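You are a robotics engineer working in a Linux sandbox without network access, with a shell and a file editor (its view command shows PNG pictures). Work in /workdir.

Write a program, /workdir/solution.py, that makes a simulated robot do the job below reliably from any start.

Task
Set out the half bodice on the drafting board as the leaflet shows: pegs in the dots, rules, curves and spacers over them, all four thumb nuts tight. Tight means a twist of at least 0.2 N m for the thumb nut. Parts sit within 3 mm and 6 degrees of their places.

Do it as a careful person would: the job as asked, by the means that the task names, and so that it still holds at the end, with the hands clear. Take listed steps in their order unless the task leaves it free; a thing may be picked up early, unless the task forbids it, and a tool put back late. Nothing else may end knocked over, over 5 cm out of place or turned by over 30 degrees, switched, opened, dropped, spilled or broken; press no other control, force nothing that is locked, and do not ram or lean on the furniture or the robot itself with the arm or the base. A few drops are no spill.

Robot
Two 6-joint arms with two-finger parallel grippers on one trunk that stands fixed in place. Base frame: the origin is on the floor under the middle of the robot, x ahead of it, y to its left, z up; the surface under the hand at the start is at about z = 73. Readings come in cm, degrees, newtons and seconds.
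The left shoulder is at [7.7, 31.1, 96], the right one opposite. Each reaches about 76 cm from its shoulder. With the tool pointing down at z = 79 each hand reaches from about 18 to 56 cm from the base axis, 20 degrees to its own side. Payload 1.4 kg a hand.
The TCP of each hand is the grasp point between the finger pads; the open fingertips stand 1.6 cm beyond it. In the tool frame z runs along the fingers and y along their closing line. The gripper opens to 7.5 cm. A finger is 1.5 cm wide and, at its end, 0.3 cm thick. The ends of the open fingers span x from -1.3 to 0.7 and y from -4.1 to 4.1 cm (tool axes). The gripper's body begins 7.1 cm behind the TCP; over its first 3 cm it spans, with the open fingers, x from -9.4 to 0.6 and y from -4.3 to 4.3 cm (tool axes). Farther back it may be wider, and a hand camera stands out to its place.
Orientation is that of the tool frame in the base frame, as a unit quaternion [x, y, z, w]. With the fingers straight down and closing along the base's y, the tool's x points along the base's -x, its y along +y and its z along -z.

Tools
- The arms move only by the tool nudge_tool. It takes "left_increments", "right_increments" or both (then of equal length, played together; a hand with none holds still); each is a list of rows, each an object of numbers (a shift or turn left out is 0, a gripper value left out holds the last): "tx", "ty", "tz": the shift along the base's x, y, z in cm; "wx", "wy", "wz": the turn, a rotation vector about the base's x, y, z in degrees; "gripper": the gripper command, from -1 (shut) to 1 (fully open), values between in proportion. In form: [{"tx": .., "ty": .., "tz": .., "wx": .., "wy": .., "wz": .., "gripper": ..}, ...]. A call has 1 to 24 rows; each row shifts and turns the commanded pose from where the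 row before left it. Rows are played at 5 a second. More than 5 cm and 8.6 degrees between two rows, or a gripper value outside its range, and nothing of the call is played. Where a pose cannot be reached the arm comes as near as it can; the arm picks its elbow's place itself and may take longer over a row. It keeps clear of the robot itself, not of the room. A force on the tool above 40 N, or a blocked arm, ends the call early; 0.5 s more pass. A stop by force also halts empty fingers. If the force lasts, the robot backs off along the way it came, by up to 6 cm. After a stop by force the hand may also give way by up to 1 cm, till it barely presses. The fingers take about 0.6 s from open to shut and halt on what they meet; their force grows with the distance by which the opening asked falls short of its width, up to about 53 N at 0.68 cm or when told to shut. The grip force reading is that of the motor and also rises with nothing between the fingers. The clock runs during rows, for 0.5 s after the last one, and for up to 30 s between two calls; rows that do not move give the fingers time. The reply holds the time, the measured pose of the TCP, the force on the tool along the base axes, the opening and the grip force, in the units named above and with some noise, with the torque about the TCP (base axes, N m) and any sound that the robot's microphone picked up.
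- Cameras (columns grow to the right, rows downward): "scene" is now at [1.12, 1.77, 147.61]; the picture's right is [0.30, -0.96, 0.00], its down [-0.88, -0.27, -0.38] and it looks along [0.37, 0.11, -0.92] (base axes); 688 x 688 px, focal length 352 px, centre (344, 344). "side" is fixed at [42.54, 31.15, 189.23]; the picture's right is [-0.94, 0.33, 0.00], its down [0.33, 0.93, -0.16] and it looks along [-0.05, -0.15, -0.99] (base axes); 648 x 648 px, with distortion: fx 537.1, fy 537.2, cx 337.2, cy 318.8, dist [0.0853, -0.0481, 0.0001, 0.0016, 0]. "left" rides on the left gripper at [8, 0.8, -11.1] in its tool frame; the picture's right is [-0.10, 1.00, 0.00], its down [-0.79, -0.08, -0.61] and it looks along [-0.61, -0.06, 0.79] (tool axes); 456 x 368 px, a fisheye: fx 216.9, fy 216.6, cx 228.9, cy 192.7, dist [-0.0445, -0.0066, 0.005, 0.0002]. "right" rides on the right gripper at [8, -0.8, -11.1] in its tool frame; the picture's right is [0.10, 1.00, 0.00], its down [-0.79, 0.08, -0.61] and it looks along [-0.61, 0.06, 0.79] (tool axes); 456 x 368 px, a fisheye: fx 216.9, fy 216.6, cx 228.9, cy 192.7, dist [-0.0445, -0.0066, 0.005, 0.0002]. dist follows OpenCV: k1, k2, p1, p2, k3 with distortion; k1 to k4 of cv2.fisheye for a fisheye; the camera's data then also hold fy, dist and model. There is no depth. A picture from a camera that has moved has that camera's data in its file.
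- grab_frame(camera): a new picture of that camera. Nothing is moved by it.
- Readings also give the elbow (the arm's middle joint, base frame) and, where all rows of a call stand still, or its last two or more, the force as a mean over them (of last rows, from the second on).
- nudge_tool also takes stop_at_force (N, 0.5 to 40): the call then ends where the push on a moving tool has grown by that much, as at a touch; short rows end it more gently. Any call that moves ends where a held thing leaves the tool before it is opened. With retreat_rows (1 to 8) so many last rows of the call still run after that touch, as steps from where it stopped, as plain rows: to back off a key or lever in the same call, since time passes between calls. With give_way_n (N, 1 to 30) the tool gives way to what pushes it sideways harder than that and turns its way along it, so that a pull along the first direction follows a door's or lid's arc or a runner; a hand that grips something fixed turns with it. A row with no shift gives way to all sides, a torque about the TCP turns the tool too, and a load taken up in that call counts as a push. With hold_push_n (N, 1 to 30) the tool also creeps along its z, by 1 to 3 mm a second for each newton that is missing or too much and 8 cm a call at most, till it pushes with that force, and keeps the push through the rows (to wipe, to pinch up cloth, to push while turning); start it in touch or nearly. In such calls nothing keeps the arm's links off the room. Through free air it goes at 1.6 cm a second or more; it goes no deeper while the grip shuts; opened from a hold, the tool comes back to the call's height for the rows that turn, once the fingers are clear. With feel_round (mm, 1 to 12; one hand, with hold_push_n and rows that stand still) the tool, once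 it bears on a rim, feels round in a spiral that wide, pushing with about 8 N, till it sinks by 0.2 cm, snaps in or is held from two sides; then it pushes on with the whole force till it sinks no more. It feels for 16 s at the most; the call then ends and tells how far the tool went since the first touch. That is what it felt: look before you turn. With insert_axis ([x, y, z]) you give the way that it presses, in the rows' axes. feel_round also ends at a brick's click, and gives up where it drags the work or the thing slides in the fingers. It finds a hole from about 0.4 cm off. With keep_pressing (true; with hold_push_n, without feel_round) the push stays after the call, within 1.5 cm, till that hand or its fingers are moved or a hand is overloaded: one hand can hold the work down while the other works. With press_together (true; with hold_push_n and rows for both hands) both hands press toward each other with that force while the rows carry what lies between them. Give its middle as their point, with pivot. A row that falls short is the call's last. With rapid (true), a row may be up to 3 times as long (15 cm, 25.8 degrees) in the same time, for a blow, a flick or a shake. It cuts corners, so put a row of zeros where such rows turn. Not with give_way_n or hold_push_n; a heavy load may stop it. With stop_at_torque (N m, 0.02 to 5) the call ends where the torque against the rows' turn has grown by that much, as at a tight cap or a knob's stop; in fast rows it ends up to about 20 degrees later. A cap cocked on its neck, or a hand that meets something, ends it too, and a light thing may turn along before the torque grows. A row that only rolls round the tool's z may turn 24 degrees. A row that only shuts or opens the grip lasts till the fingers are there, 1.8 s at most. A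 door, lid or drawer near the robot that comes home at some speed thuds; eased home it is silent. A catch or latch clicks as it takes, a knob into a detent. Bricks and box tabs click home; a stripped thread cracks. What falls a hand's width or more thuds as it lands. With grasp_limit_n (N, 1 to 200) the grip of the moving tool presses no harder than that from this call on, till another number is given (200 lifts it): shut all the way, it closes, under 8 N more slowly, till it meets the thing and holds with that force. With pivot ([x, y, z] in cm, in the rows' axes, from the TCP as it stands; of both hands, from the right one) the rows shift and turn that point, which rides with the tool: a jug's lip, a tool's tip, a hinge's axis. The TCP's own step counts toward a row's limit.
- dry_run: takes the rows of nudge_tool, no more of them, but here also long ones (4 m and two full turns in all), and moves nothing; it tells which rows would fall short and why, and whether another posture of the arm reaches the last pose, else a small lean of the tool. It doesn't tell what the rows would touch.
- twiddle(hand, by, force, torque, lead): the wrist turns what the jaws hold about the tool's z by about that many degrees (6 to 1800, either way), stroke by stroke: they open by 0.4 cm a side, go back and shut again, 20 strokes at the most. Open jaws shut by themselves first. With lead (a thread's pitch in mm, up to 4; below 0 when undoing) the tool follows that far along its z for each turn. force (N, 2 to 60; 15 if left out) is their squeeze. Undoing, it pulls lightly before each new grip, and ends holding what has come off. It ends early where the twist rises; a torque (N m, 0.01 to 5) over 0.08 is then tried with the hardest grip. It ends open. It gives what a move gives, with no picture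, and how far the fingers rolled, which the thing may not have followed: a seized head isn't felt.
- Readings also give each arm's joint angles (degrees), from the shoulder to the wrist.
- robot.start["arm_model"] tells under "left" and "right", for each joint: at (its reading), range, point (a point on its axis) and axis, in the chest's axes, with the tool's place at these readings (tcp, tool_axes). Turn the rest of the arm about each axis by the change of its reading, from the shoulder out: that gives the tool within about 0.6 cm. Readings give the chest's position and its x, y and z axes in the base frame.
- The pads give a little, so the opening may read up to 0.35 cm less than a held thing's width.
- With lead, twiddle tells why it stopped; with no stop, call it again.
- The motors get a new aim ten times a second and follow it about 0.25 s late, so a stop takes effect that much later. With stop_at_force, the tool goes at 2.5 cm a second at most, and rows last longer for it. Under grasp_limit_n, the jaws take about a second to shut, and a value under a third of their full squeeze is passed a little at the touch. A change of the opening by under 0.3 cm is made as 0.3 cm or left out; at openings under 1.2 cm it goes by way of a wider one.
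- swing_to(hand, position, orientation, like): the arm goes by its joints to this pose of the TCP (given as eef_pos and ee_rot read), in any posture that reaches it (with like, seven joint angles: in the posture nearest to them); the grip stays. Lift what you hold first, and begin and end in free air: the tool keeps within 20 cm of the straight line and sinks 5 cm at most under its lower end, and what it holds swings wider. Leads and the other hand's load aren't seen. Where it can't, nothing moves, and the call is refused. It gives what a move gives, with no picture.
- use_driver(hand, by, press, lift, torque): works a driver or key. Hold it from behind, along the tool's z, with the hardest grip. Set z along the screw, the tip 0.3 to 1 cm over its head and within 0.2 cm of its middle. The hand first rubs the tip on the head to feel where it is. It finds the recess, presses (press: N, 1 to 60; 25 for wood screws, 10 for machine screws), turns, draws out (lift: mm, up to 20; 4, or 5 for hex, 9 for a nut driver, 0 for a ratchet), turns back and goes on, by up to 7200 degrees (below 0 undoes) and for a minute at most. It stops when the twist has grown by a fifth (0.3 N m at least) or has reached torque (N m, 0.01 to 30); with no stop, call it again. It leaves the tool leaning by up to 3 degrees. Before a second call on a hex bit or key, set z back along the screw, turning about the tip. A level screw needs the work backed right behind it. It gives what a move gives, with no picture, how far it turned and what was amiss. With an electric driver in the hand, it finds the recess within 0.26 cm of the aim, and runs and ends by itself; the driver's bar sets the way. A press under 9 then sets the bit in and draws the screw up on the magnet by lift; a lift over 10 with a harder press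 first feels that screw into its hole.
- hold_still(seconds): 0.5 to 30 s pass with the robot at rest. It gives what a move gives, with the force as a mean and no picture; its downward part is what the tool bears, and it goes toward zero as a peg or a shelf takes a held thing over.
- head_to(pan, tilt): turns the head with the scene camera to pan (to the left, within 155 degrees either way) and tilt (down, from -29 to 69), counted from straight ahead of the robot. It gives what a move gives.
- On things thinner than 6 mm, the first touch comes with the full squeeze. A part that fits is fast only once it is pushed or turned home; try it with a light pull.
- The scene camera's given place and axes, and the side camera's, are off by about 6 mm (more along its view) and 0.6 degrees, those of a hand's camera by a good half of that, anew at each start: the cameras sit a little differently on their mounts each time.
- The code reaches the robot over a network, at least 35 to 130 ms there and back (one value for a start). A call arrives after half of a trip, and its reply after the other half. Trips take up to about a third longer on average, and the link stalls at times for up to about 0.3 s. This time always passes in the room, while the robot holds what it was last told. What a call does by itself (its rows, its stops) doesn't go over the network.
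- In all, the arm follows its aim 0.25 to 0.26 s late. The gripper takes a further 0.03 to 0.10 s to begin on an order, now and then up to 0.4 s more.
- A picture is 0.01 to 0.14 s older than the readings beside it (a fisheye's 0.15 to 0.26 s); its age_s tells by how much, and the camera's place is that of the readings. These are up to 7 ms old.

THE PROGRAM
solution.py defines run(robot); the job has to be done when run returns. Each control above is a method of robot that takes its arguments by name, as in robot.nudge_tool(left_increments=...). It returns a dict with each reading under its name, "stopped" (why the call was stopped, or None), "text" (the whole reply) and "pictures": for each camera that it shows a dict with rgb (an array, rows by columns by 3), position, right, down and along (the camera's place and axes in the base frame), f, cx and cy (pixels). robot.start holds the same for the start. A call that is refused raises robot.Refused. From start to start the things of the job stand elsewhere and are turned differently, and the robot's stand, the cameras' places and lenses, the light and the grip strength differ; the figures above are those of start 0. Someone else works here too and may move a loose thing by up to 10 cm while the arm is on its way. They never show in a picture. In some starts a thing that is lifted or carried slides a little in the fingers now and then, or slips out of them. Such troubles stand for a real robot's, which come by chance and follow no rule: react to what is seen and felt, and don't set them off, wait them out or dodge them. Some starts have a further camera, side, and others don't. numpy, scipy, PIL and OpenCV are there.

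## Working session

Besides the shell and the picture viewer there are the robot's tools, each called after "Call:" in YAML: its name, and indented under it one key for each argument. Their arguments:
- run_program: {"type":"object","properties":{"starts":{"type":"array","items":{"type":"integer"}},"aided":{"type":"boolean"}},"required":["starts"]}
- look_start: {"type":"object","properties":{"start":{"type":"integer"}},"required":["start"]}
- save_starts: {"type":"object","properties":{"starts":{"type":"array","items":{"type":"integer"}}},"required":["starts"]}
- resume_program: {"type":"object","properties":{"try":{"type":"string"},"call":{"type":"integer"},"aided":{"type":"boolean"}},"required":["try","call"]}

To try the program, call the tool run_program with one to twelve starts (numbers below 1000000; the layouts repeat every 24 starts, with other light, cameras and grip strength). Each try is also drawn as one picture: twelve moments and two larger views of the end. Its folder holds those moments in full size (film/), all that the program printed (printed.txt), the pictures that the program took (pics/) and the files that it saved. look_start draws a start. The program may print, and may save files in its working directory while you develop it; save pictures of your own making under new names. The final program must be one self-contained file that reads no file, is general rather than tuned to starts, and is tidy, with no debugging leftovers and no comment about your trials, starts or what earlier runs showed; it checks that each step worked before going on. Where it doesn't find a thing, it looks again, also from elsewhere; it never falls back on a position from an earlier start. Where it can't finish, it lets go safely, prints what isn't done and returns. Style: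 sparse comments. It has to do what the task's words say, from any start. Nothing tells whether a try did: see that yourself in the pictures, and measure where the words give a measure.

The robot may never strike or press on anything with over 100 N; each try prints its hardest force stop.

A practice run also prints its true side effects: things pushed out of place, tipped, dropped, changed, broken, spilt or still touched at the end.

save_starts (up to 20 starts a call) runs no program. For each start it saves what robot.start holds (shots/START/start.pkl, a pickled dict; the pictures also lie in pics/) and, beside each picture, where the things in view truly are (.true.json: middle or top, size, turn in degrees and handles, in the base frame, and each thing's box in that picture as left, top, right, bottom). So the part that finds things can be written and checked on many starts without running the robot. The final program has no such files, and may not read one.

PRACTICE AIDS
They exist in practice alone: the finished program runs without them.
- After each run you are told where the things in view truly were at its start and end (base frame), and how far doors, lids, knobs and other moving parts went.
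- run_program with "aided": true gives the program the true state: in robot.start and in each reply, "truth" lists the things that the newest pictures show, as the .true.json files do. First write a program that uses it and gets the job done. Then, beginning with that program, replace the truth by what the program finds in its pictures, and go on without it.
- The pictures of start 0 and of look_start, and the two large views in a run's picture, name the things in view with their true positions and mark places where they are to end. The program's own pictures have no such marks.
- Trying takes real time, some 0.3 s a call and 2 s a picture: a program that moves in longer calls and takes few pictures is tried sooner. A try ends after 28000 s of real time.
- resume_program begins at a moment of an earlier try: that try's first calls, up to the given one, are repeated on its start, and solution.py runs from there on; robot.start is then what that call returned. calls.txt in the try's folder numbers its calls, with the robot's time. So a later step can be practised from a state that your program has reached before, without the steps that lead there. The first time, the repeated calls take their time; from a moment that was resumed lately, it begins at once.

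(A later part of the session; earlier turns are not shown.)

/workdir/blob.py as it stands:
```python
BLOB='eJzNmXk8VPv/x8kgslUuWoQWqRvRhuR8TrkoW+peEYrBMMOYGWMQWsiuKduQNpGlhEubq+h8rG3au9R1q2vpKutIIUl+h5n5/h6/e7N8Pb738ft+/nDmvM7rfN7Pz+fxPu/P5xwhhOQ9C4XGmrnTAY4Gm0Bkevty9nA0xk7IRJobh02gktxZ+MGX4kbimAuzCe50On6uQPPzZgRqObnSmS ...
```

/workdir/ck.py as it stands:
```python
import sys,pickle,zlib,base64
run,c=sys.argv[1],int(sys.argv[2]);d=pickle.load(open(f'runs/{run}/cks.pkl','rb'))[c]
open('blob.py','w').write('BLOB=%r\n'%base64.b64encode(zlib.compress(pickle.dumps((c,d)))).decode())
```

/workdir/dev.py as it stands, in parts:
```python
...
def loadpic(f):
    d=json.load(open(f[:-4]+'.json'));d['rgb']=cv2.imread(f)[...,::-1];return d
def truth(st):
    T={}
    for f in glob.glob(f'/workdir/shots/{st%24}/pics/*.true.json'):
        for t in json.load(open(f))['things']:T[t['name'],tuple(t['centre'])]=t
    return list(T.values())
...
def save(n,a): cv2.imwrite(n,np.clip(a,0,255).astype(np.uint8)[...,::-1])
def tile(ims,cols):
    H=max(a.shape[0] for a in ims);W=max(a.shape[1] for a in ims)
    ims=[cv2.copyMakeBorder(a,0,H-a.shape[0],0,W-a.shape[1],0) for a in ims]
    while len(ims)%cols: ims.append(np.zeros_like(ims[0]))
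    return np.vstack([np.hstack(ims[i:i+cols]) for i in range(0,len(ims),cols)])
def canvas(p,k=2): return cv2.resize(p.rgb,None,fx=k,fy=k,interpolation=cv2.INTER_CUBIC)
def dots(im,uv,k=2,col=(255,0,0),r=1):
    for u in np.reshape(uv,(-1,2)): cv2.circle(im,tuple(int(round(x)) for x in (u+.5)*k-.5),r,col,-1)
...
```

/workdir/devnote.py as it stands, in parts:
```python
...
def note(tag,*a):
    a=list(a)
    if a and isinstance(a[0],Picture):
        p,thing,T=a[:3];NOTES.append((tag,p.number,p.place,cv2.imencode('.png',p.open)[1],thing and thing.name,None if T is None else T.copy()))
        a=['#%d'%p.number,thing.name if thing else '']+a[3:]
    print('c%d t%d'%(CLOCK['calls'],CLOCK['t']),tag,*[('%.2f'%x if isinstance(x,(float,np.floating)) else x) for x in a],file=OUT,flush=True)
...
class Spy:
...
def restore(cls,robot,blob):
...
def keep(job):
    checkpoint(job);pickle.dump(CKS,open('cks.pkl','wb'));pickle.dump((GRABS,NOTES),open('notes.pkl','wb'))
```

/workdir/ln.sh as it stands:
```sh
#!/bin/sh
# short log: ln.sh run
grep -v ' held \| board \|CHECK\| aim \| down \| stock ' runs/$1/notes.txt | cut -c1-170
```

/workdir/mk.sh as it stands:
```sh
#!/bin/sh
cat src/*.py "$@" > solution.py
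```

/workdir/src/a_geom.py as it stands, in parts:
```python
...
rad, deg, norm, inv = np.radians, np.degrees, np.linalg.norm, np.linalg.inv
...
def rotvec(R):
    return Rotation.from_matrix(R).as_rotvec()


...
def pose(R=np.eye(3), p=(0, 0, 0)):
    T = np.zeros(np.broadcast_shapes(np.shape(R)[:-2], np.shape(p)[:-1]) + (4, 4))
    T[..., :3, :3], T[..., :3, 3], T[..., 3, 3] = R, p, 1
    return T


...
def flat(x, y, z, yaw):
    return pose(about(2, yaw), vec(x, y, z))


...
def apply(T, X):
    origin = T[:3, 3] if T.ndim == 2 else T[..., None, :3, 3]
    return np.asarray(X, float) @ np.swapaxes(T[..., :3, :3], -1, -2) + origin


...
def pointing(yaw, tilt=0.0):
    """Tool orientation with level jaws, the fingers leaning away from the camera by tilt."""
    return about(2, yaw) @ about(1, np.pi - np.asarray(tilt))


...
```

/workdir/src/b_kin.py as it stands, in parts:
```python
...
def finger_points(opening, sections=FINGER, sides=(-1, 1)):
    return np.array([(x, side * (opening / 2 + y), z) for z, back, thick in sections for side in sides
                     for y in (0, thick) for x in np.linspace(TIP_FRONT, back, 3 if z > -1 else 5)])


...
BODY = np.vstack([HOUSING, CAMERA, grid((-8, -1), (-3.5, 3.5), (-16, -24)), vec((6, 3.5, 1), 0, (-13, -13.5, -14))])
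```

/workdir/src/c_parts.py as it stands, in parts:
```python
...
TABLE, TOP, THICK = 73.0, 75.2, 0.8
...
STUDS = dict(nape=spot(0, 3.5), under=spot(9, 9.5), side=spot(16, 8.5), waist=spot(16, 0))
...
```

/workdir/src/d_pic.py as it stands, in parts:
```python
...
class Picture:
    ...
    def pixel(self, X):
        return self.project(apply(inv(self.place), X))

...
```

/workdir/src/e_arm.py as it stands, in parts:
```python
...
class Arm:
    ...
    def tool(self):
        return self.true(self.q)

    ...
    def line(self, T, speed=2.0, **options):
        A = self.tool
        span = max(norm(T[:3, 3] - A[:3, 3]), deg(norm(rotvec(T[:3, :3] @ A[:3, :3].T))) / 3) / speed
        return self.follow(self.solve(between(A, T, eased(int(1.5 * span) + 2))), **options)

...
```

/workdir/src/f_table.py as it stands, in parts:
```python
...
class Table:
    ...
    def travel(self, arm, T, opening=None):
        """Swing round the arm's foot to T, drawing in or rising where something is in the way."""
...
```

```bash
cd /workdir; ./ln.sh 020_start0 | tail -60
```

```text
c131 t294 sight #131 peg 1.00 23 [0.02 0.04] moved [-0.5   2.58] 0.00
c133 t298 grip peg off [ 1.18 -0.38  1.13] width 0.66
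c149 t322 dip 1.09 [ 3.63 -1.56] [-5.6, 2.3, 1.3]
c152 t327 PLAN the peg at the shoulder point left True 1.30 tilt 0.00 [  4.  59.  62.  59.  -2. -74.] [ 14.  15. 139.  27.  -2.  -1.]
c156 t336 sight #156 peg 1.00 23 [0.02 0.04] moved [ 1.63 -1.5 ] -0.00
c158 t338 sight #158 peg 0.91 21 [0.02 0.04] moved [0.35 1.71] -0.00
c161 t340 sight #161 peg 0.87 20 [0.02 0.04] moved [-0.34  0.42] -0.00
c163 t344 grip peg off [ 1.27 -0.91  0.23] width 0.66
c175 t363 dip 0.52 [3.44 0.95] [-1.7, 0.7, 2.2]
c179 t369 PLAN the peg at the mid point left True 1.36 tilt 0.00 [-11.  63.  56.  62.  -2.  71.] [-15.  15. 140.  26.  -2.  -0.]
c183 t377 sight #183 peg 0.91 21 [0.02 0.04] moved [2.33 3.02] -0.00
c185 t379 sight #185 peg 0.96 22 [0.01 0.04] moved [0.35 0.83] 0.00
c187 t382 grip peg off [ 0.42 -1.5   1.03] width 0.66
c216 t425 dip -0.05 [ 0.53 -0.25] [-2.4, 0.5, 10.1]
c235 t450 dip 0.58 [ 4.42 -1.22] [-2.2, 1.7, 1.8]
c238 t454 PLAN the peg at the arm point left True 1.41 tilt 0.00 [-15.  65.  52.  64.  -2.  77.] [-39.  21. 130.  30.  -1.  -4.]
c242 t462 sight #242 peg 0.78 18 [0.02 0.05] moved [1.69 1.49] 0.00
c244 t463 sight #244 peg 0.78 18 [0.02 0.04] moved [0.13 1.13] -0.00
c246 t467 grip peg off [-0.05 -1.18 -0.32] width 0.66
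c267 t499 dip 0.55 [ 2.47 -1.64] [-1.2, 1.0, 2.1]
c271 t505 PLAN the green part right False 66.54 tilt 0.00 [ 31.  35. 118.  28.  -3.  35.] [50. 61. 60. 59. -3. 43.]
c277 t526 sight #277 green 0.77 117 [0.02 0.01] moved [1.01 1.1 ] -0.31
c279 t528 sight #279 green 0.79 105 [0.04 0.01] moved [0.69 0.17] 0.12
c281 t532 grip green off [-0.89 -0.7   0.75] width 2.49
c289 t546 PLAN the green part left False 65.60 tilt 0.00 [-38.  36. 108.  36.  -1. -42.] [-27.  30. 120.  31.  -2.  -8.]
c295 t567 sight #295 green 0.90 139 [0.02 0.01] moved [-0.22 -1.05] -179.99
c297 t570 sight #297 green 0.84 129 [0.02 0.01] moved [ 0.13 -0.62] 0.17
c299 t573 grip green off [ 0.33 -0.2   0.47] width 2.49
c307 t586 PLAN the green part left False 65.43 tilt 0.00 [-27.  30. 120.  31.  -2.  -8.] [-27.  30. 120.  31.  -2.  -8.]
c310 t589 sight #310 green 0.93 140 [0.02 0.01] moved [-0.17  0.47] -179.87
c312 t591 sight #312 green 0.90 133 [0.02 0.01] moved [-0.11 -0.1 ] -0.12
c314 t595 grip green off [-1.32  0.37  0.26] width 2.49
c322 t606 PLAN the green part left False 65.43 tilt 0.00 [-27.  30. 120.  31.  -2.  -8.] [-27.  30. 120.  31.  -2.  -8.]
c325 t609 sight #325 green 0.93 141 [0.02 0.01] moved [-0.98  0.15] -180.00
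c327 t611 sight #327 green 0.86 127 [0.02 0.01] moved [ 0.67 -0.17] -0.03
c329 t615 grip green off [-1.57  1.01  0.28] width 2.49
c337 t626 PLAN the green part left False 65.43 tilt 0.00 [-27.  30. 120.  31.  -2.  -8.] [-27.  30. 120.  31.  -2.  -8.]
c340 t629 sight #340 green 0.94 142 [0.02 0.01] moved [-1.12 -0.03] -179.94
c342 t631 sight #342 green 0.92 135 [0.02 0.01] moved [0.96 0.04] 0.06
c344 t635 grip green off [-0.99  0.26  0.31] width 2.49
c352 t646 PLAN the green part left False 65.43 tilt 0.00 [-27.  30. 120.  31.  -2.  -8.] [-27.  30. 120.  31.  -2.  -8.]
c355 t649 sight #355 green 0.92 138 [0.02 0.01] moved [-1.14  0.17] 179.99
c357 t651 sight #357 green 0.89 132 [0.02 0.01] moved [ 0.89 -0.25] 0.15
c359 t655 grip green off [-1.7   0.83  0.39] width 2.49
c367 t666 PLAN the green part left False 65.43 tilt 0.00 [-26.  30. 120.  31.  -2.  -8.] [-27.  30. 120.  31.  -2.  -8.]
c370 t669 sight #370 green 0.95 143 [0.02 0.01] moved [-0.85  0.29] -179.89
c372 t671 sight #372 green 0.91 134 [0.02 0.01] moved [ 0.86 -0.38] -0.09
c374 t675 grip green off [-1.63  1.52 -0.06] width 2.49
c382 t687 PLAN the green part left False 65.43 tilt 0.00 [-27.  30. 120.  31.  -2.  -8.] [-27.  30. 120.  31.  -2.  -8.]
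c385 t689 sight #385 green 0.89 135 [0.02 0.01] moved [-1.6   0.67] 179.93
c387 t692 sight #387 green 0.94 137 [0.02 0.01] moved [ 1.32 -0.75] 0.08
c389 t695 grip green off [-0.54  0.54  0.38] width 2.49
c397 t707 EXC Traceback (most recent call last):
  File "solution.py", line 1520, in run
    for place in STEPS[sum(t.placed for t in j.things):]: j.set_out(place)
                                                          ~~~~~~~~~^^^^^^^
  File "solution.py", line 1459, in set_out
    raise Trouble(f"{place.name} is not in place")
<run_path>.Trouble: the green part is not in place
```

View /workdir/runs/020_start0/film.png

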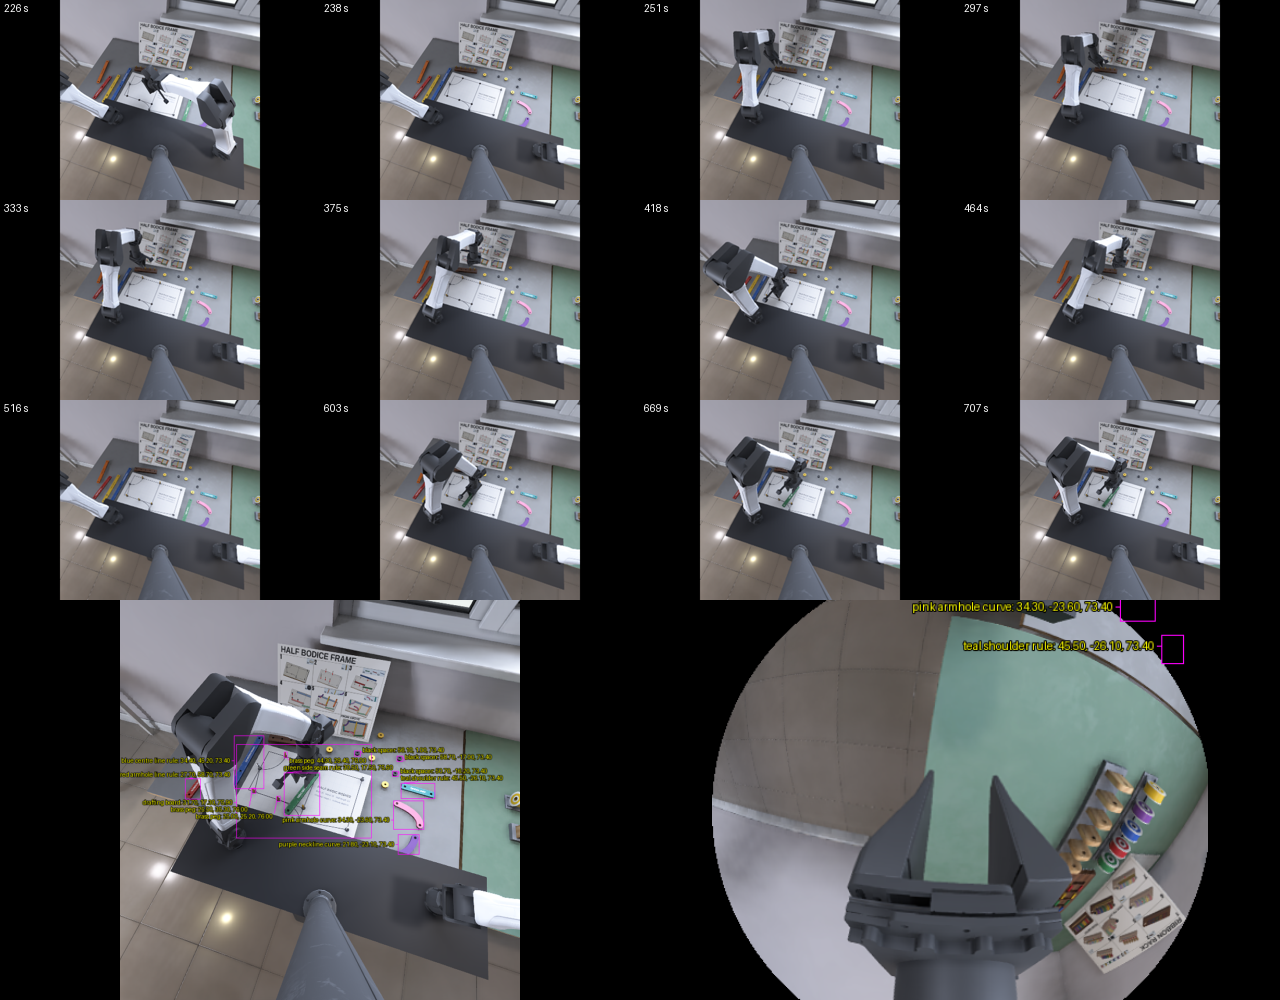

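```bash
cd /workdir; grep -l dry_run exp*.py; for f in $(grep -l dry_run exp*.py); do echo "== $f"; cat $f | head -50; done; cat > an25.py <<'E'
from dev import *
for st in range(24):
    b=[t for t in truth(st) if 'board' in t['name']][0]
    B=flat(b['centre'][0],b['centre'][1],TOP,rad(b['yaw']))
    print(st,b['centre'],b['yaw'],'under',apply(B,STUDS['under'])[:2],'side',apply(B,STUDS['side'])[:2])
E
python3 an25.py
```

```text
exp5.py
== exp5.py

import pickle,time
def run(robot):
    A={h:Arm(robot,h) for h in('left','right')};out={}
    def go(a,q,**k):
        n=int(np.abs(deg(q-a.q)/[5,4,4,6,7,8]).max()*1.3)+1;t=np.arange(1,n+1)/n
        a.follow(a.q+np.outer(t*(1+t-t*t),q-a.q),**k)
        if a.reply['stopped'] or np.abs(deg(a.q-q)).max()>2:print(a.reply['stopped'],deg(a.q-q))
    for h,a in A.items():
        go(a,rad([a.side*85,0,97,80,0,0]))
    out['scene']=robot.grab_frame(camera='scene')['pictures']['scene']
    if abs(robot.start['left_eef_pos'][0]-26.54)<.02:
        a=A['left'];out['hand']=[]
        for q in([-20,-10,80,20,0,90],[-20,-10,80,20,0,-90],[-20,-10,80,20,0,0]):
            go(a,rad(q),rest=4,opening=3)
            out['hand'].append((a.reading,robot.grab_frame(camera='scene')['pictures']['scene']))
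        go(a,a.solve(pose(pointing(0),[40,20,90])))
        for x in(28,26,24,22,20,18):
          for z in(76,80,84):
            d=np.array([x,15,z])-a.aim[:3,3]
            print(x,z,robot.dry_run(left_increments=[dict(tx=d[0],ty=d[1],tz=d[2])])['text'][:200])
    pickle.dump(out,open('log.pkl','wb'))
0 [31.7, 17.3, 75.9] -93.0 under [19.52 15.39] side [21.12 -2.49]
1 [37.1, 5.7, 75.9] -89.0 under [25.08  2.95] side [ 27.93 -14.78]
2 [36.7, 18.2, 75.9] -93.0 under [24.52 16.29] side [26.12 -1.59]
3 [32.6, 13.0, 75.9] -91.0 under [20.49 10.67] side [22.72 -7.15]
4 [37.3, 11.6, 75.9] -88.0 under [25.33  8.64] side [28.49 -9.04]
5 [33.5, 17.0, 75.9] -90.0 under [21.44 14.46] side [23.98 -3.32]
6 [37.7, 13.1, 75.9] -90.0 under [25.64 10.56] side [28.18 -7.22]
7 [33.7, 22.0, 75.9] -91.0 under [21.59 19.67] side [23.82  1.85]
8 [31.6, 17.4, 75.9] -91.0 under [19.49 15.07] side [21.72 -2.75]
9 [36.8, 12.4, 75.9] -89.0 under [24.78  9.65] side [27.63 -8.08]
10 [33.1, 12.1, 75.9] -93.0 under [20.92 10.19] side [22.52 -7.69]
11 [36.2, 20.6, 75.9] -89.0 under [24.18 17.85] side [27.03  0.12]
12 [33.0, 17.5, 75.9] -89.0 under [20.98 14.75] side [23.83 -2.98]
13 [35.8, 24.0, 75.9] -89.0 under [23.78 21.25] side [26.63  3.52]
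14 [34.5, 16.7, 75.9] -92.0 under [22.35 14.58] side [24.27 -3.28]
15 [31.3, 12.5, 75.9] -90.0 under [19.23  9.96] side [21.78 -7.82]
16 [31.7, 7.4, 75.9] -90.0 under [19.63  4.86] side [ 22.18 -12.92]
17 [32.5, 13.0, 75.9] -91.0 under [20.39 10.67] side [22.62 -7.15]
18 [31.8, 16.6, 75.9] -90.0 under [19.73 14.06] side [22.28 -3.72]
19 [33.5, 17.0, 75.9] -90.0 under [21.44 14.46] side [23.98 -3.32]
20 [32.4, 21.8, 75.9] -91.0 under [20.29 19.47] side [22.52  1.65]
21 [33.7, 28.3, 75.9] -87.0 under [21.78 25.13] side [25.25  7.51]
22 [38.0, 13.1, 75.9] -94.0 under [25.79 11.41] side [27.08 -6.51]
23 [31.9, 12.0, 75.9] -90.0 under [19.84  9.46] side [22.38 -8.32]
```

```bash
cd /workdir; ls runs; grep -l "fall short\|reach" runs/*/printed.txt | head; cat runs/005_start0/printed.txt 2>/dev/null | cut -c1-220 | head -30; cat runs/006_start0/printed.txt 2>/dev/null | cut -c1-220 | head -30
```

```text
003_start0
004_start0
004_start1
005_start0
006_start2
006_start3
006_start4
007_start0
007_start5
008_start0
008_start2
008_start23
009_start1
009_start2
010_start13
010_start2
010_start20
010_start7
011_start0
012_start0
013_start0
014_start0
015_start0
015_start5
016_start0
017_start0
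018_start0
019_start0
020_start0
runs/003_start0/printed.txt
runs/008_start0/printed.txt
left [31. 24. 84.] [31.19, 23.97, 84.64] [11.3, 13.6, 0.0, 121.0, 44.6, 89.6, 11.4] 7.5
left [31. 24. 84.] [31.16, 23.97, 84.61] [11.3, 13.7, 0.0, 121.0, 44.6, 89.7, 11.4] 4.89
left [31. 24. 84.] [31.2, 23.95, 84.61] [11.3, 13.7, 0.0, 121.1, 44.5, 89.6, 11.3] 2.61
left [31. 24. 84.] [31.17, 23.95, 84.57] [11.4, 13.8, 0.0, 121.1, 44.5, 89.7, 11.4] 0.0
left [31. 24. 84.] [31.15, 23.95, 84.53] [11.3, 13.8, 0.0, 121.1, 44.5, 89.6, 11.4] 7.5
left [53.50573952 30.         89.80796898] [52.67, 29.89, 89.93] [0.3, 18.4, 0.0, 110.7, 6.9, 90.5, 0.4] 7.5
left [56.6453942  30.         86.99341308] [55.99, 29.9, 87.28] [0.3, 25.5, 0.0, 110.6, -5.4, 90.5, 0.1] 7.5
left [57.61288198 28.         83.37820323] [57.86, 28.15, 84.1] [2.5, 32.2, 0.0, 118.7, -31.1, 91.7, 0.8] 7.5
left [59.61288198 26.         81.87820323] [59.14, 26.44, 82.04] [4.8, 37.6, 0.0, 114.5, -31.3, 93.8, 2.0] 7.5
left [53.61288198 26.         91.37820323] [54.29, 26.3, 91.36] [5.7, 15.4, 0.0, 123.5, -19.6, 94.6, 2.5] 7.5
left [58.35644099 18.68910162 94.85451521] [57.7, 19.51, 94.51] [10.6, 19.7, 0.0, 121.3, -34.5, 86.8, -0.9] 7.5
left [58.35644099 12.68910162 89.85451521] [57.83, 13.21, 89.68] [19.0, 30.1, 0.0, 120.0, -44.0, 93.6, 0.5] 7.5
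left [ 57.35446494  20.95758029 105.00212884] [57.35, 20.78, 103.93] [8.1, 9.2, 0.0, 121.2, -34.5, 83.4, -0.4] 7.5
left [49.61288198 28.         93.37820323] [50.18, 27.5, 93.58] [4.1, 4.3, 0.0, 130.8, -15.5, 92.5, 1.1] 7.5
left [43.40607172 39.36385215 84.37820323] [43.65, 39.43, 84.73] [-15.6, 10.6, 0.0, 151.1, -41.7, 85.5, -2.8] 7.5
left [41.40607172 39.36385215 82.37820323] [41.63, 39.29, 82.76] [-16.6, 13.4, 0.0, 156.6, -49.9, 84.6, -3.4] 7.5
left [43.43809    39.36949784 90.99341308] [43.08, 39.51, 90.04] [-16.1, -0.9, 0.0, 136.4, -4.4, 85.1, -3.5] 7.5
right [48.82247623 -8.33300032 86.99341308] [48.77, -8.0, 87.91] [28.9, 21.1, 0.0, 116.4, -7.7, 96.6, 6.1] 7.5
right [49.79192475 -8.34412015 81.37820323] [49.9, -7.87, 82.14] [28.6, 31.7, 0.0, 126.2, -37.7, 96.7, 4.7] 7.5
right [50.73893435 -8.36340708 79.8524464 ] [50.49, -7.84, 80.37] [28.3, 36.5, 0.0, 126.2, -44.4, 96.7, 4.5] 7.5
right [48.38487443 -1.28605569 81.8524464 ] [48.01, -1.89, 80.88] [31.9, 36.3, 0.0, 123.6, -40.9, 83.4, -3.2] 7.5
right [48.46342327 -8.46368491 86.63920756] [47.8, -8.45, 85.34] [28.3, 26.5, 0.0, 107.5, 7.7, 94.5, 5.7] 7.5
right [30.  0. 88.] [30.17, -0.44, 88.27] [46.2, 32.8, 0.0, 84.4, 62.2, 90.4, 45.7] 7.5
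left [32. 30. 92.] [31.75, 30.05, 91.92] [-0.2, 7.6, 0.0, 110.4, 61.5, 89.8, -0.5] 7.5
left [30. 11. 90.] [30.16, 11.37, 90.44] [30.8, -0.2, 0.0, 123.0, 40.3, 65.6, -54.5] 7.5
left [30. 15. 94.] [30.04, 12.41, 91.58] [34.1, 1.9, 0.0, 116.6, 49.7, 74.3, -54.6] 7.5
```

```bash
cd /workdir; cat runs/008_start0/printed.txt | cut -c1-260; grep -i "short\|reach" runs/003_start0/printed.txt | cut -c1-300|head -5; cat > an26.py <<'E'
from dev import *
L=pickle.load(open('runs/008_start0/log.pkl','rb'));ims=[]
for T,d in L['hand']:
    p=Picture(d);k=4;im=canvas(p,k)
    dots(im,p.pixel(apply(T,BODY)),k,(255,0,0),3);dots(im,p.pixel(apply(T,finger_points(3))),k,(0,255,0),2)
    c=((p.pixel(apply(T,[[-2,0,-8]]))[0])*k).astype(int);ims.append(im[max(c[1]-330,0):c[1]+330,max(c[0]-330,0):c[0]+330]*1.4)
save('v/a.png',tile(ims,3))
E
python3 an26.py
```

```text
28 76 every row is in reach
28 80 every row is in reach
28 84 every row is in reach
26 76 every row is in reach
26 80 every row is in reach
26 84 every row is in reach
24 76 every row is in reach
24 80 every row is in reach
24 84 every row is in reach
22 76 every row is in reach
22 80 every row is in reach
22 84 every row is in reach
20 76 every row is in reach
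20 80 every row is in reach
20 84 every row is in reach
18 76 every row is in reach
18 80 every row is in reach
18 84 every row is in reach
right hand would fall short: row 1 (row 1: the arm can't take that pose from this posture; short by 21.8 cm and 0.0 degrees; no clear posture reaches the last pose from here)
```

View /workdir/v/a.png

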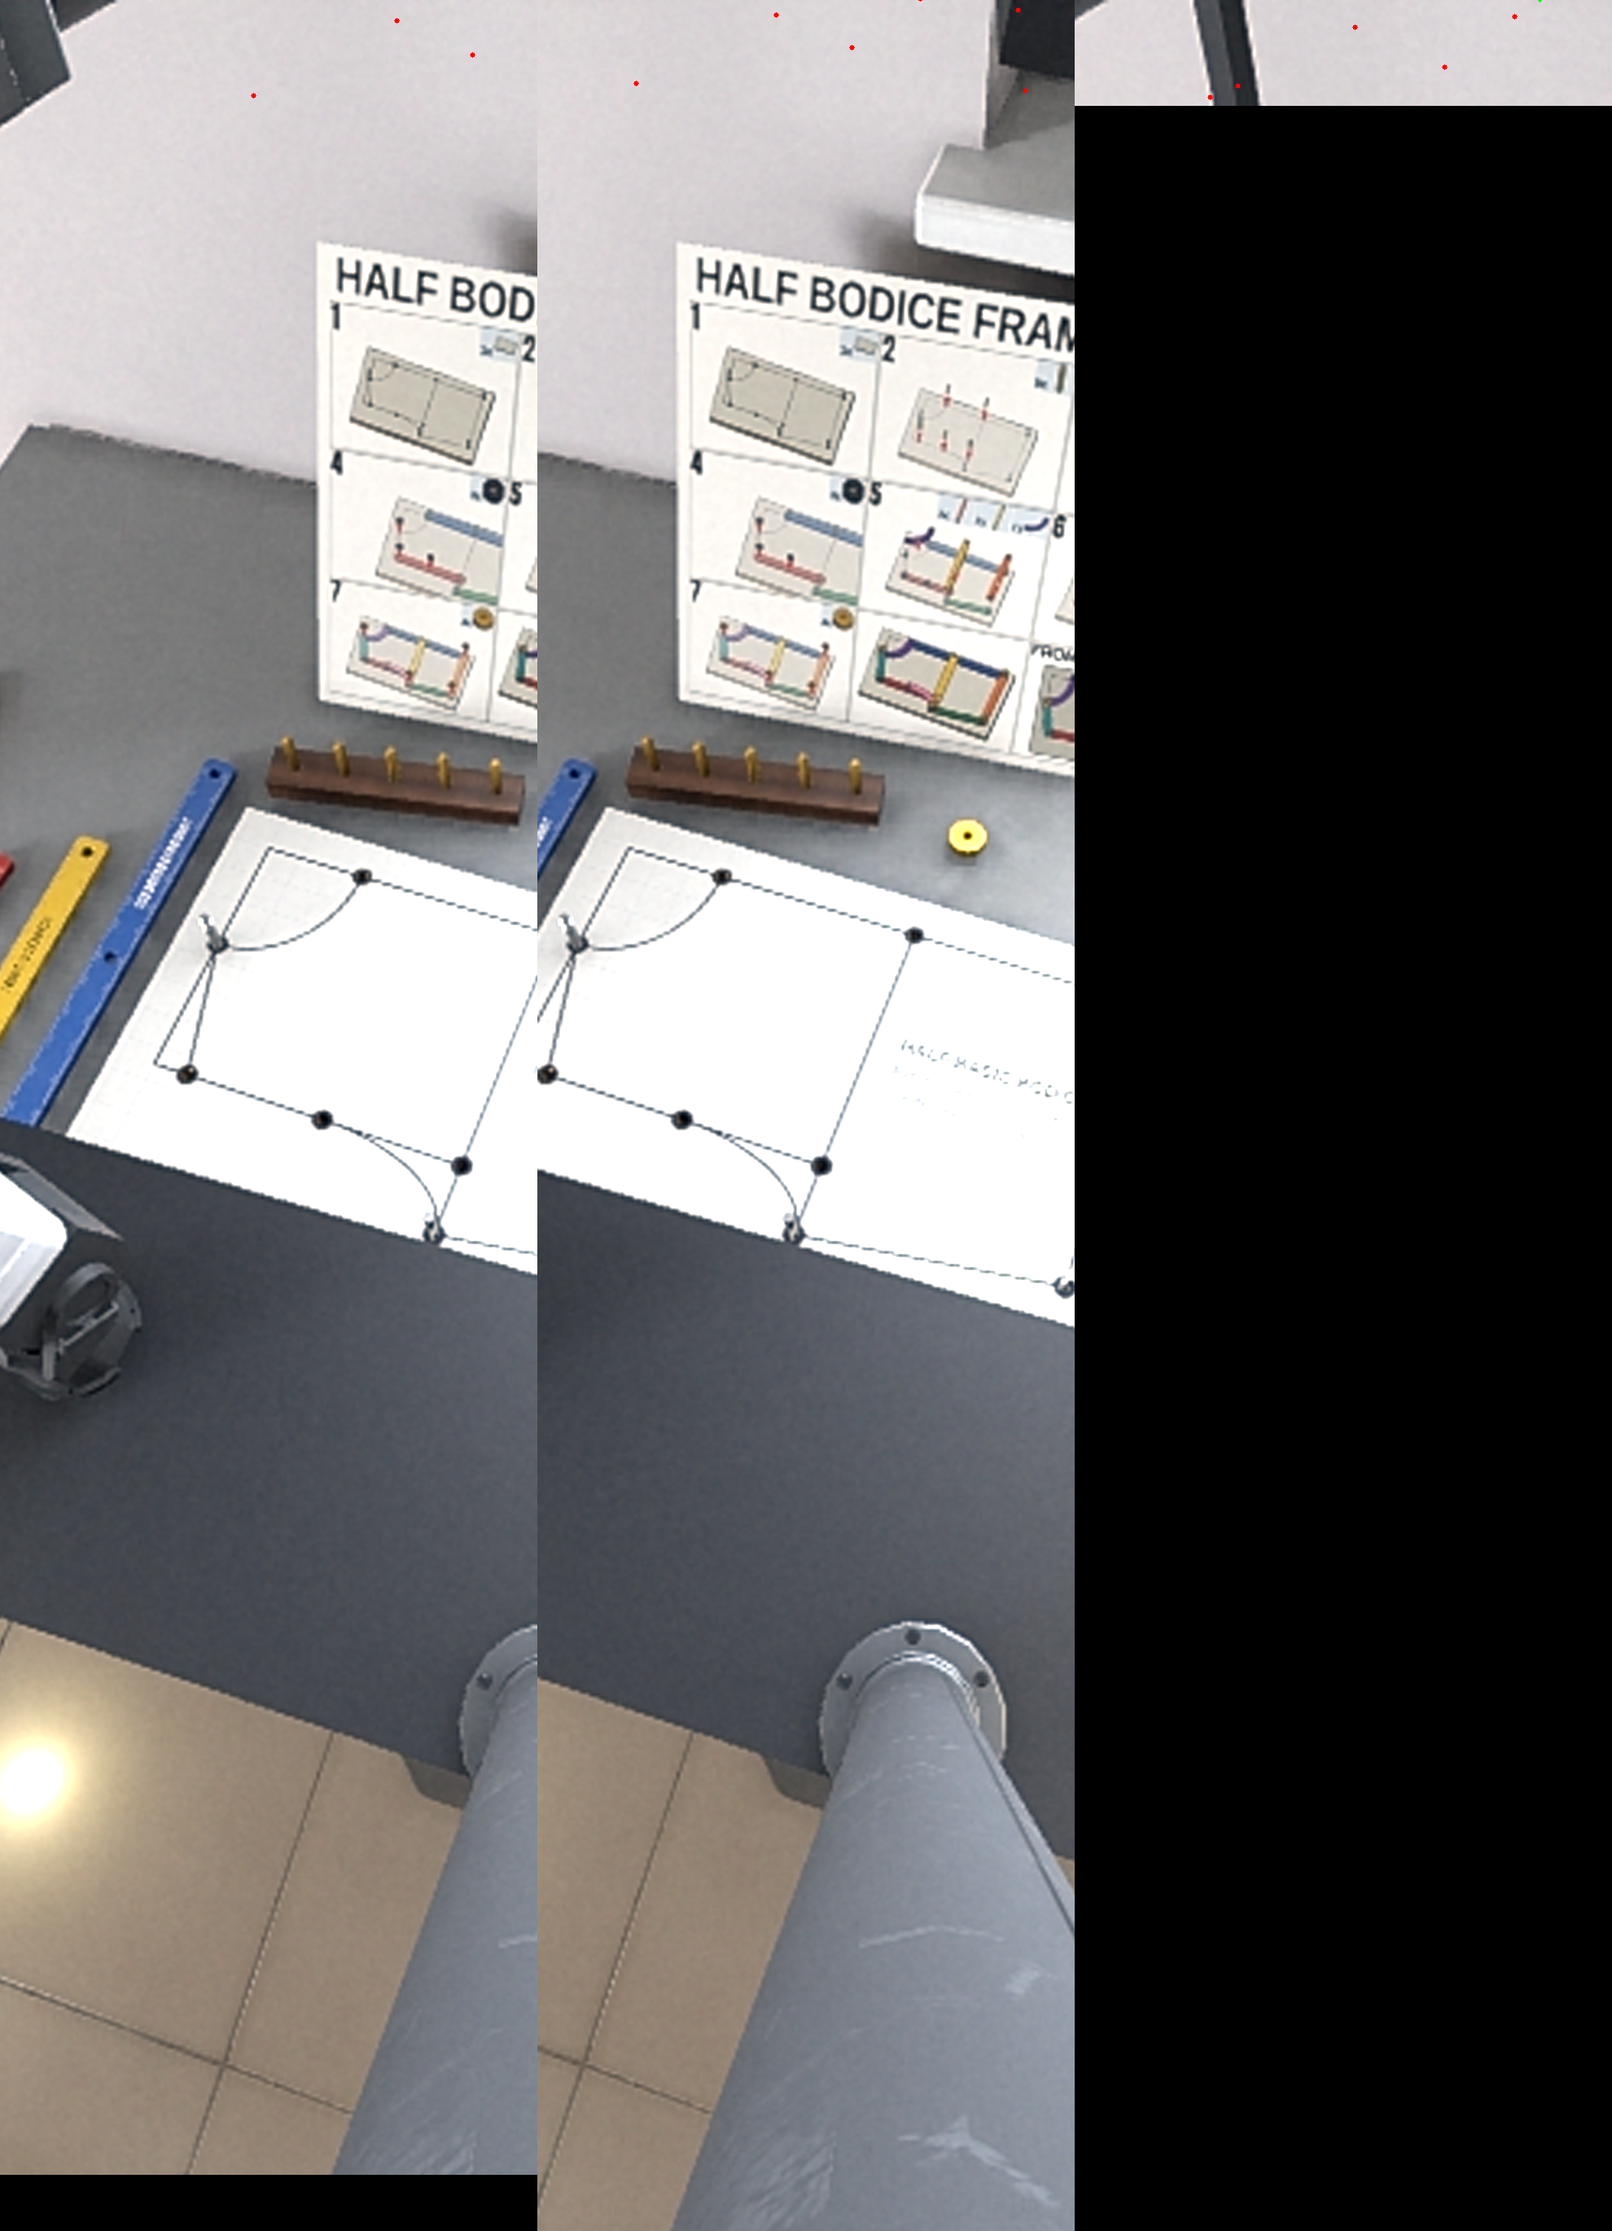

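```bash
cd /workdir; grep CHECK runs/020_start0/notes.txt | head -7; python3 ck.py 020_start0 271; cat > exp13.py <<'E'
def run(robot):
    robot=Spy(robot)
    j=restore(Job,robot,BLOB);a=j.arms[0]
    try:
        j.travel(a,pose(pointing(rad(-90)),[28,2,84]),3.4)
        def ok(T):
            d=np.r_[T[:3,3]-a.aim[:3,3],deg(rotvec(T[:3,:3]@a.aim[:3,:3].T))]
            t=robot.dry_run(left_increments=[dict(zip(("tx","ty","tz","wx","wy","wz"),map(float,d)))])['text']
            return 'every row' in t,t
        for yaw in(-90,-60,-120,0):
            for z in(76.8,79,82):
                lo,hi=8,26
                for _ in range(7):
                    m=(lo+hi)/2
                    if ok(pose(pointing(rad(yaw)),[m,2,z]))[0]:hi=m
                    else:lo=m
                note('limit',yaw,z,hi,ok(pose(pointing(rad(yaw)),[hi-1.5,2,z]))[1][:200])
        a.line(pose(pointing(rad(-90)),[24,5,77.5]))
        for x in np.arange(23,18.4,-0.75):
            a.line(pose(pointing(rad(-90)),[x,5,77.5]),rest=3,free=False)
            note('at',x,a.tool[:3,3],a.reading[:3,3],deg(rotvec(a.tool[:3,:3]@pointing(rad(-90)).T)),a.reply['left_ft_force'],a.reply['text'][:100].split('\n')[0])
            if abs(x-20.75)<.1 or x<18.6:
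                robot.grab_frame(camera='scene');robot.grab_frame(camera='side');robot.grab_frame(camera='left')
        a.line(pose(pointing(rad(-90)),[25,5,77.5]))
    except Exception: note('EXC',traceback.format_exc())
    keep(j)
E
./mk.sh devnote.py blob.py exp13.py
```

```text
c96 t0 CHECKPOINT
c126 t286 CHECKPOINT
c152 t327 CHECKPOINT
c179 t369 CHECKPOINT
c238 t454 CHECKPOINT
c271 t505 CHECKPOINT
c289 t546 CHECKPOINT
```

Call:
resume_program:
  try: "020_start0"
  call: 271

```text
start 0: the program ran to its end; ended at 532 s after 112 calls; force stops 0; side effects: none; picture: runs/021_start0/film.png
truly, at the start (base frame, cm): drafting board middle [31.7, 17.3, 75.9], turned -93.0 degrees; brass peg middle [52.7, 38.1, 75.8], turned 99.0 degrees; brass peg middle [53.3, 34.2, 75.8], turned 99.0 degrees; brass peg middle [53.9, 30.2, 75.8], turned 99.0 degrees; brass peg middle [54.5, 26.3, 75.8], turned 99.0 degrees; brass peg middle [55.1, 22.3, 75.8], turned 99.0 degrees; blue centre line rule middle [34.4, 45.2, 73.4], turned -3.0 degrees; red armhole line rule middle [27.7, 58.7, 73.4], turned -7.0 degrees; green side seam rule middle [27.6, -11.7, 73.4], turned -6.0 degrees; yellow chest line rule middle [29.1, 51.3, 73.4], turned 178.0 degrees; orange waist line rule middle [42.0, 66.0, 73.4], turned 8.0 degrees; purple neckline curve middle [21.8, -23.1, 73.4], turned -95.0 degrees; teal shoulder rule middle [45.5, -26.1, 73.4], turned -92.0 degrees; pink armhole curve middle [34.3, -23.6, 73.4], turned -97.0 degrees; black spacer middle [56.1, 1.0, 73.4], turned 151.0 degrees; black spacer middle [58.7, -17.0, 73.4], turned 103.0 degrees
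truly, at the end (base frame, cm): drafting board middle [31.7, 17.3, 75.9], turned -93.0 degrees; brass peg middle [25.5, 35.3, 76.0], turned 37.0 degrees; brass peg middle [25.0, 25.2, 76.0], turned 167.0 degrees; brass peg middle [24.6, 15.1, 76.0], turned 159.0 degrees; blue centre line rule middle [34.4, 45.2, 73.4], turned -3.0 degrees; red armhole line rule middle [27.7, 58.7, 73.4], turned -7.0 degrees; green side seam rule middle [27.6, -11.7, 73.4], turned -6.0 degrees; yellow chest line rule middle [29.1, 51.3, 73.4], turned 178.0 degrees; orange waist line rule middle [42.0, 66.0, 73.4], turned 8.0 degrees; purple neckline curve middle [21.8, -23.1, 73.4], turned -95.0 degrees; teal shoulder rule middle [45.5, -26.1, 73.4], turned -92.0 degrees; pink armhole curve middle [34.3, -23.6, 73.4], turned -97.0 degrees; black spacer middle [56.1, 1.0, 73.4], turned 151.0 degrees; black spacer middle [58.7, -17.0, 73.4], turned 103.0 degrees; black spacer middle [50.7, -16.2, 73.4], turned -20.0 degrees; thumb nut middle [53.8, 12.9, 73.7], turned -70.0 degrees
```

```bash
cd /workdir; cat runs/021_start0/notes.txt | cut -c1-250; ls runs/021_start0/pics; python3 - <<'E'
from dev import *
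F=sorted(glob.glob('runs/021_start0/pics/*.png'))[-6:];ims=[]
for f in F:
    d=loadpic(f);im=d['rgb']
    if 'left' not in f:
        d2=dict(d);p=Picture(d2);c=p.pixel(np.array([[19,2,84.]]))[0].astype(int)
        im=cv2.resize(im[c[1]-75:c[1]+75,c[0]-75:c[0]+75],None,fx=3,fy=3,interpolation=cv2.INTER_CUBIC)
    ims.append(im*1.3)
save('v/a.png',tile(ims,3))
E
```

```text
c280 t509 limit -90 76.80 20.66 left hand would fall short: row 1 (row 1: the arm would meet the robot's body; short by 2.4 cm and 1.0 degrees; no clear posture reaches the last pose from here; it does with the tool turned by [0.0, 
c288 t509 limit -90 79 20.52 left hand would fall short: row 1 (row 1: the arm would meet the robot's body; short by 2.2 cm and 1.0 degrees; no clear posture reaches the last pose from here; it does with the tool turned by [0.0, 
c296 t509 limit -90 82 19.67 left hand would fall short: row 1 (row 1: the arm would meet the robot's body; short by 1.8 cm and 1.0 degrees; no clear posture reaches the last pose from here)
c304 t509 limit -60 76.80 20.38 left hand would fall short: row 1 (row 1: the arm would meet the robot's body; short by 2.2 cm and 7.0 degrees; no clear posture reaches the last pose from here; it does with the tool turned by [-15.0
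c312 t509 limit -60 79 20.23 left hand would fall short: row 1 (row 1: the arm would meet the robot's body; short by 2.1 cm and 7.0 degrees; no clear posture reaches the last pose from here; it does with the tool turned by [-15.0
c320 t509 limit -60 82 19.53 left hand would fall short: row 1 (row 1: the arm would meet the robot's body; short by 1.8 cm and 6.0 degrees; no clear posture reaches the last pose from here)
c328 t509 limit -120 76.80 24.59 left hand would fall short: row 1 (row 1: the arm would meet the robot's body; short by 1.8 cm and 6.0 degrees; no clear posture reaches the last pose from here; it does with the tool turned by [-4.0,
c336 t509 limit -120 79 24.45 left hand would fall short: row 1 (row 1: the arm would meet the robot's body; short by 1.6 cm and 6.0 degrees; no clear posture reaches the last pose from here; it does with the tool turned by [-4.0,
c344 t509 limit -120 82 22.06 left hand would fall short: row 1 (row 1: the arm would meet the robot's body; short by 1.4 cm and 5.0 degrees; no clear posture reaches the last pose from here; it does with the tool turned by [-4.0,
c352 t509 limit 0 76.80 17.14 left hand would fall short: row 1 (row 1: the arm would meet the robot's body; short by 3.5 cm and 23.0 degrees; no clear posture reaches the last pose from here)
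c360 t509 limit 0 79 17.14 left hand would fall short: row 1 (row 1: the arm would meet the robot's body; short by 3.3 cm and 23.0 degrees; no clear posture reaches the last pose from here)
c368 t509 limit 0 82 17.00 left hand would fall short: row 1 (row 1: the arm would meet the robot's body; short by 2.7 cm and 21.0 degrees; no clear posture reaches the last pose from here)
c370 t521 at 23.00 [23.06  5.03 77.41] [23.03  4.82 77.7 ] [ 0.1  0.1 -0.1] [4.4, -4.4, -1.3] time_s: 521.8
c371 t523 at 22.25 [22.32  5.03 77.38] [22.3   4.83 77.67] [ 0.11  0.09 -0.08] [3.7, -4.5, -2.8] time_s: 523.4
c372 t525 at 21.50 [21.54  5.05 77.37] [21.54  4.86 77.66] [ 0.14  0.09 -0.03] [3.1, -4.6, -3.3] time_s: 525.0
c373 t526 at 20.75 [21.22  5.01 77.41] [21.38  4.87 77.72] [ 0.19  0.11 -0.19] [3.3, -3.6, -2.4] time_s: 526.0
c377 t527 at 20.00 [21.21  4.96 77.48] [21.36  4.87 77.72] [ 0.04  0.03 -0.25] [3.8, -5.1, -2.8] time_s: 527.3
c378 t528 at 19.25 [21.23  4.91 77.48] [21.36  4.87 77.72] [-0.04 -0.01 -0.25] [3.0, -4.2, -3.1] time_s: 528.5
c379 t529 at 18.50 [21.26  4.9  77.47] [21.39  4.86 77.72] [-0.11 -0.05 -0.23] [3.7, -4.6, -1.0] time_s: 529.9
c383 t532 CHECKPOINT
416_scene.json
416_scene.png
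417_side.json
417_side.png
418_left.json
418_left.png
422_scene.json
422_scene.png
423_side.json
423_side.png
424_left.json
424_left.png
```

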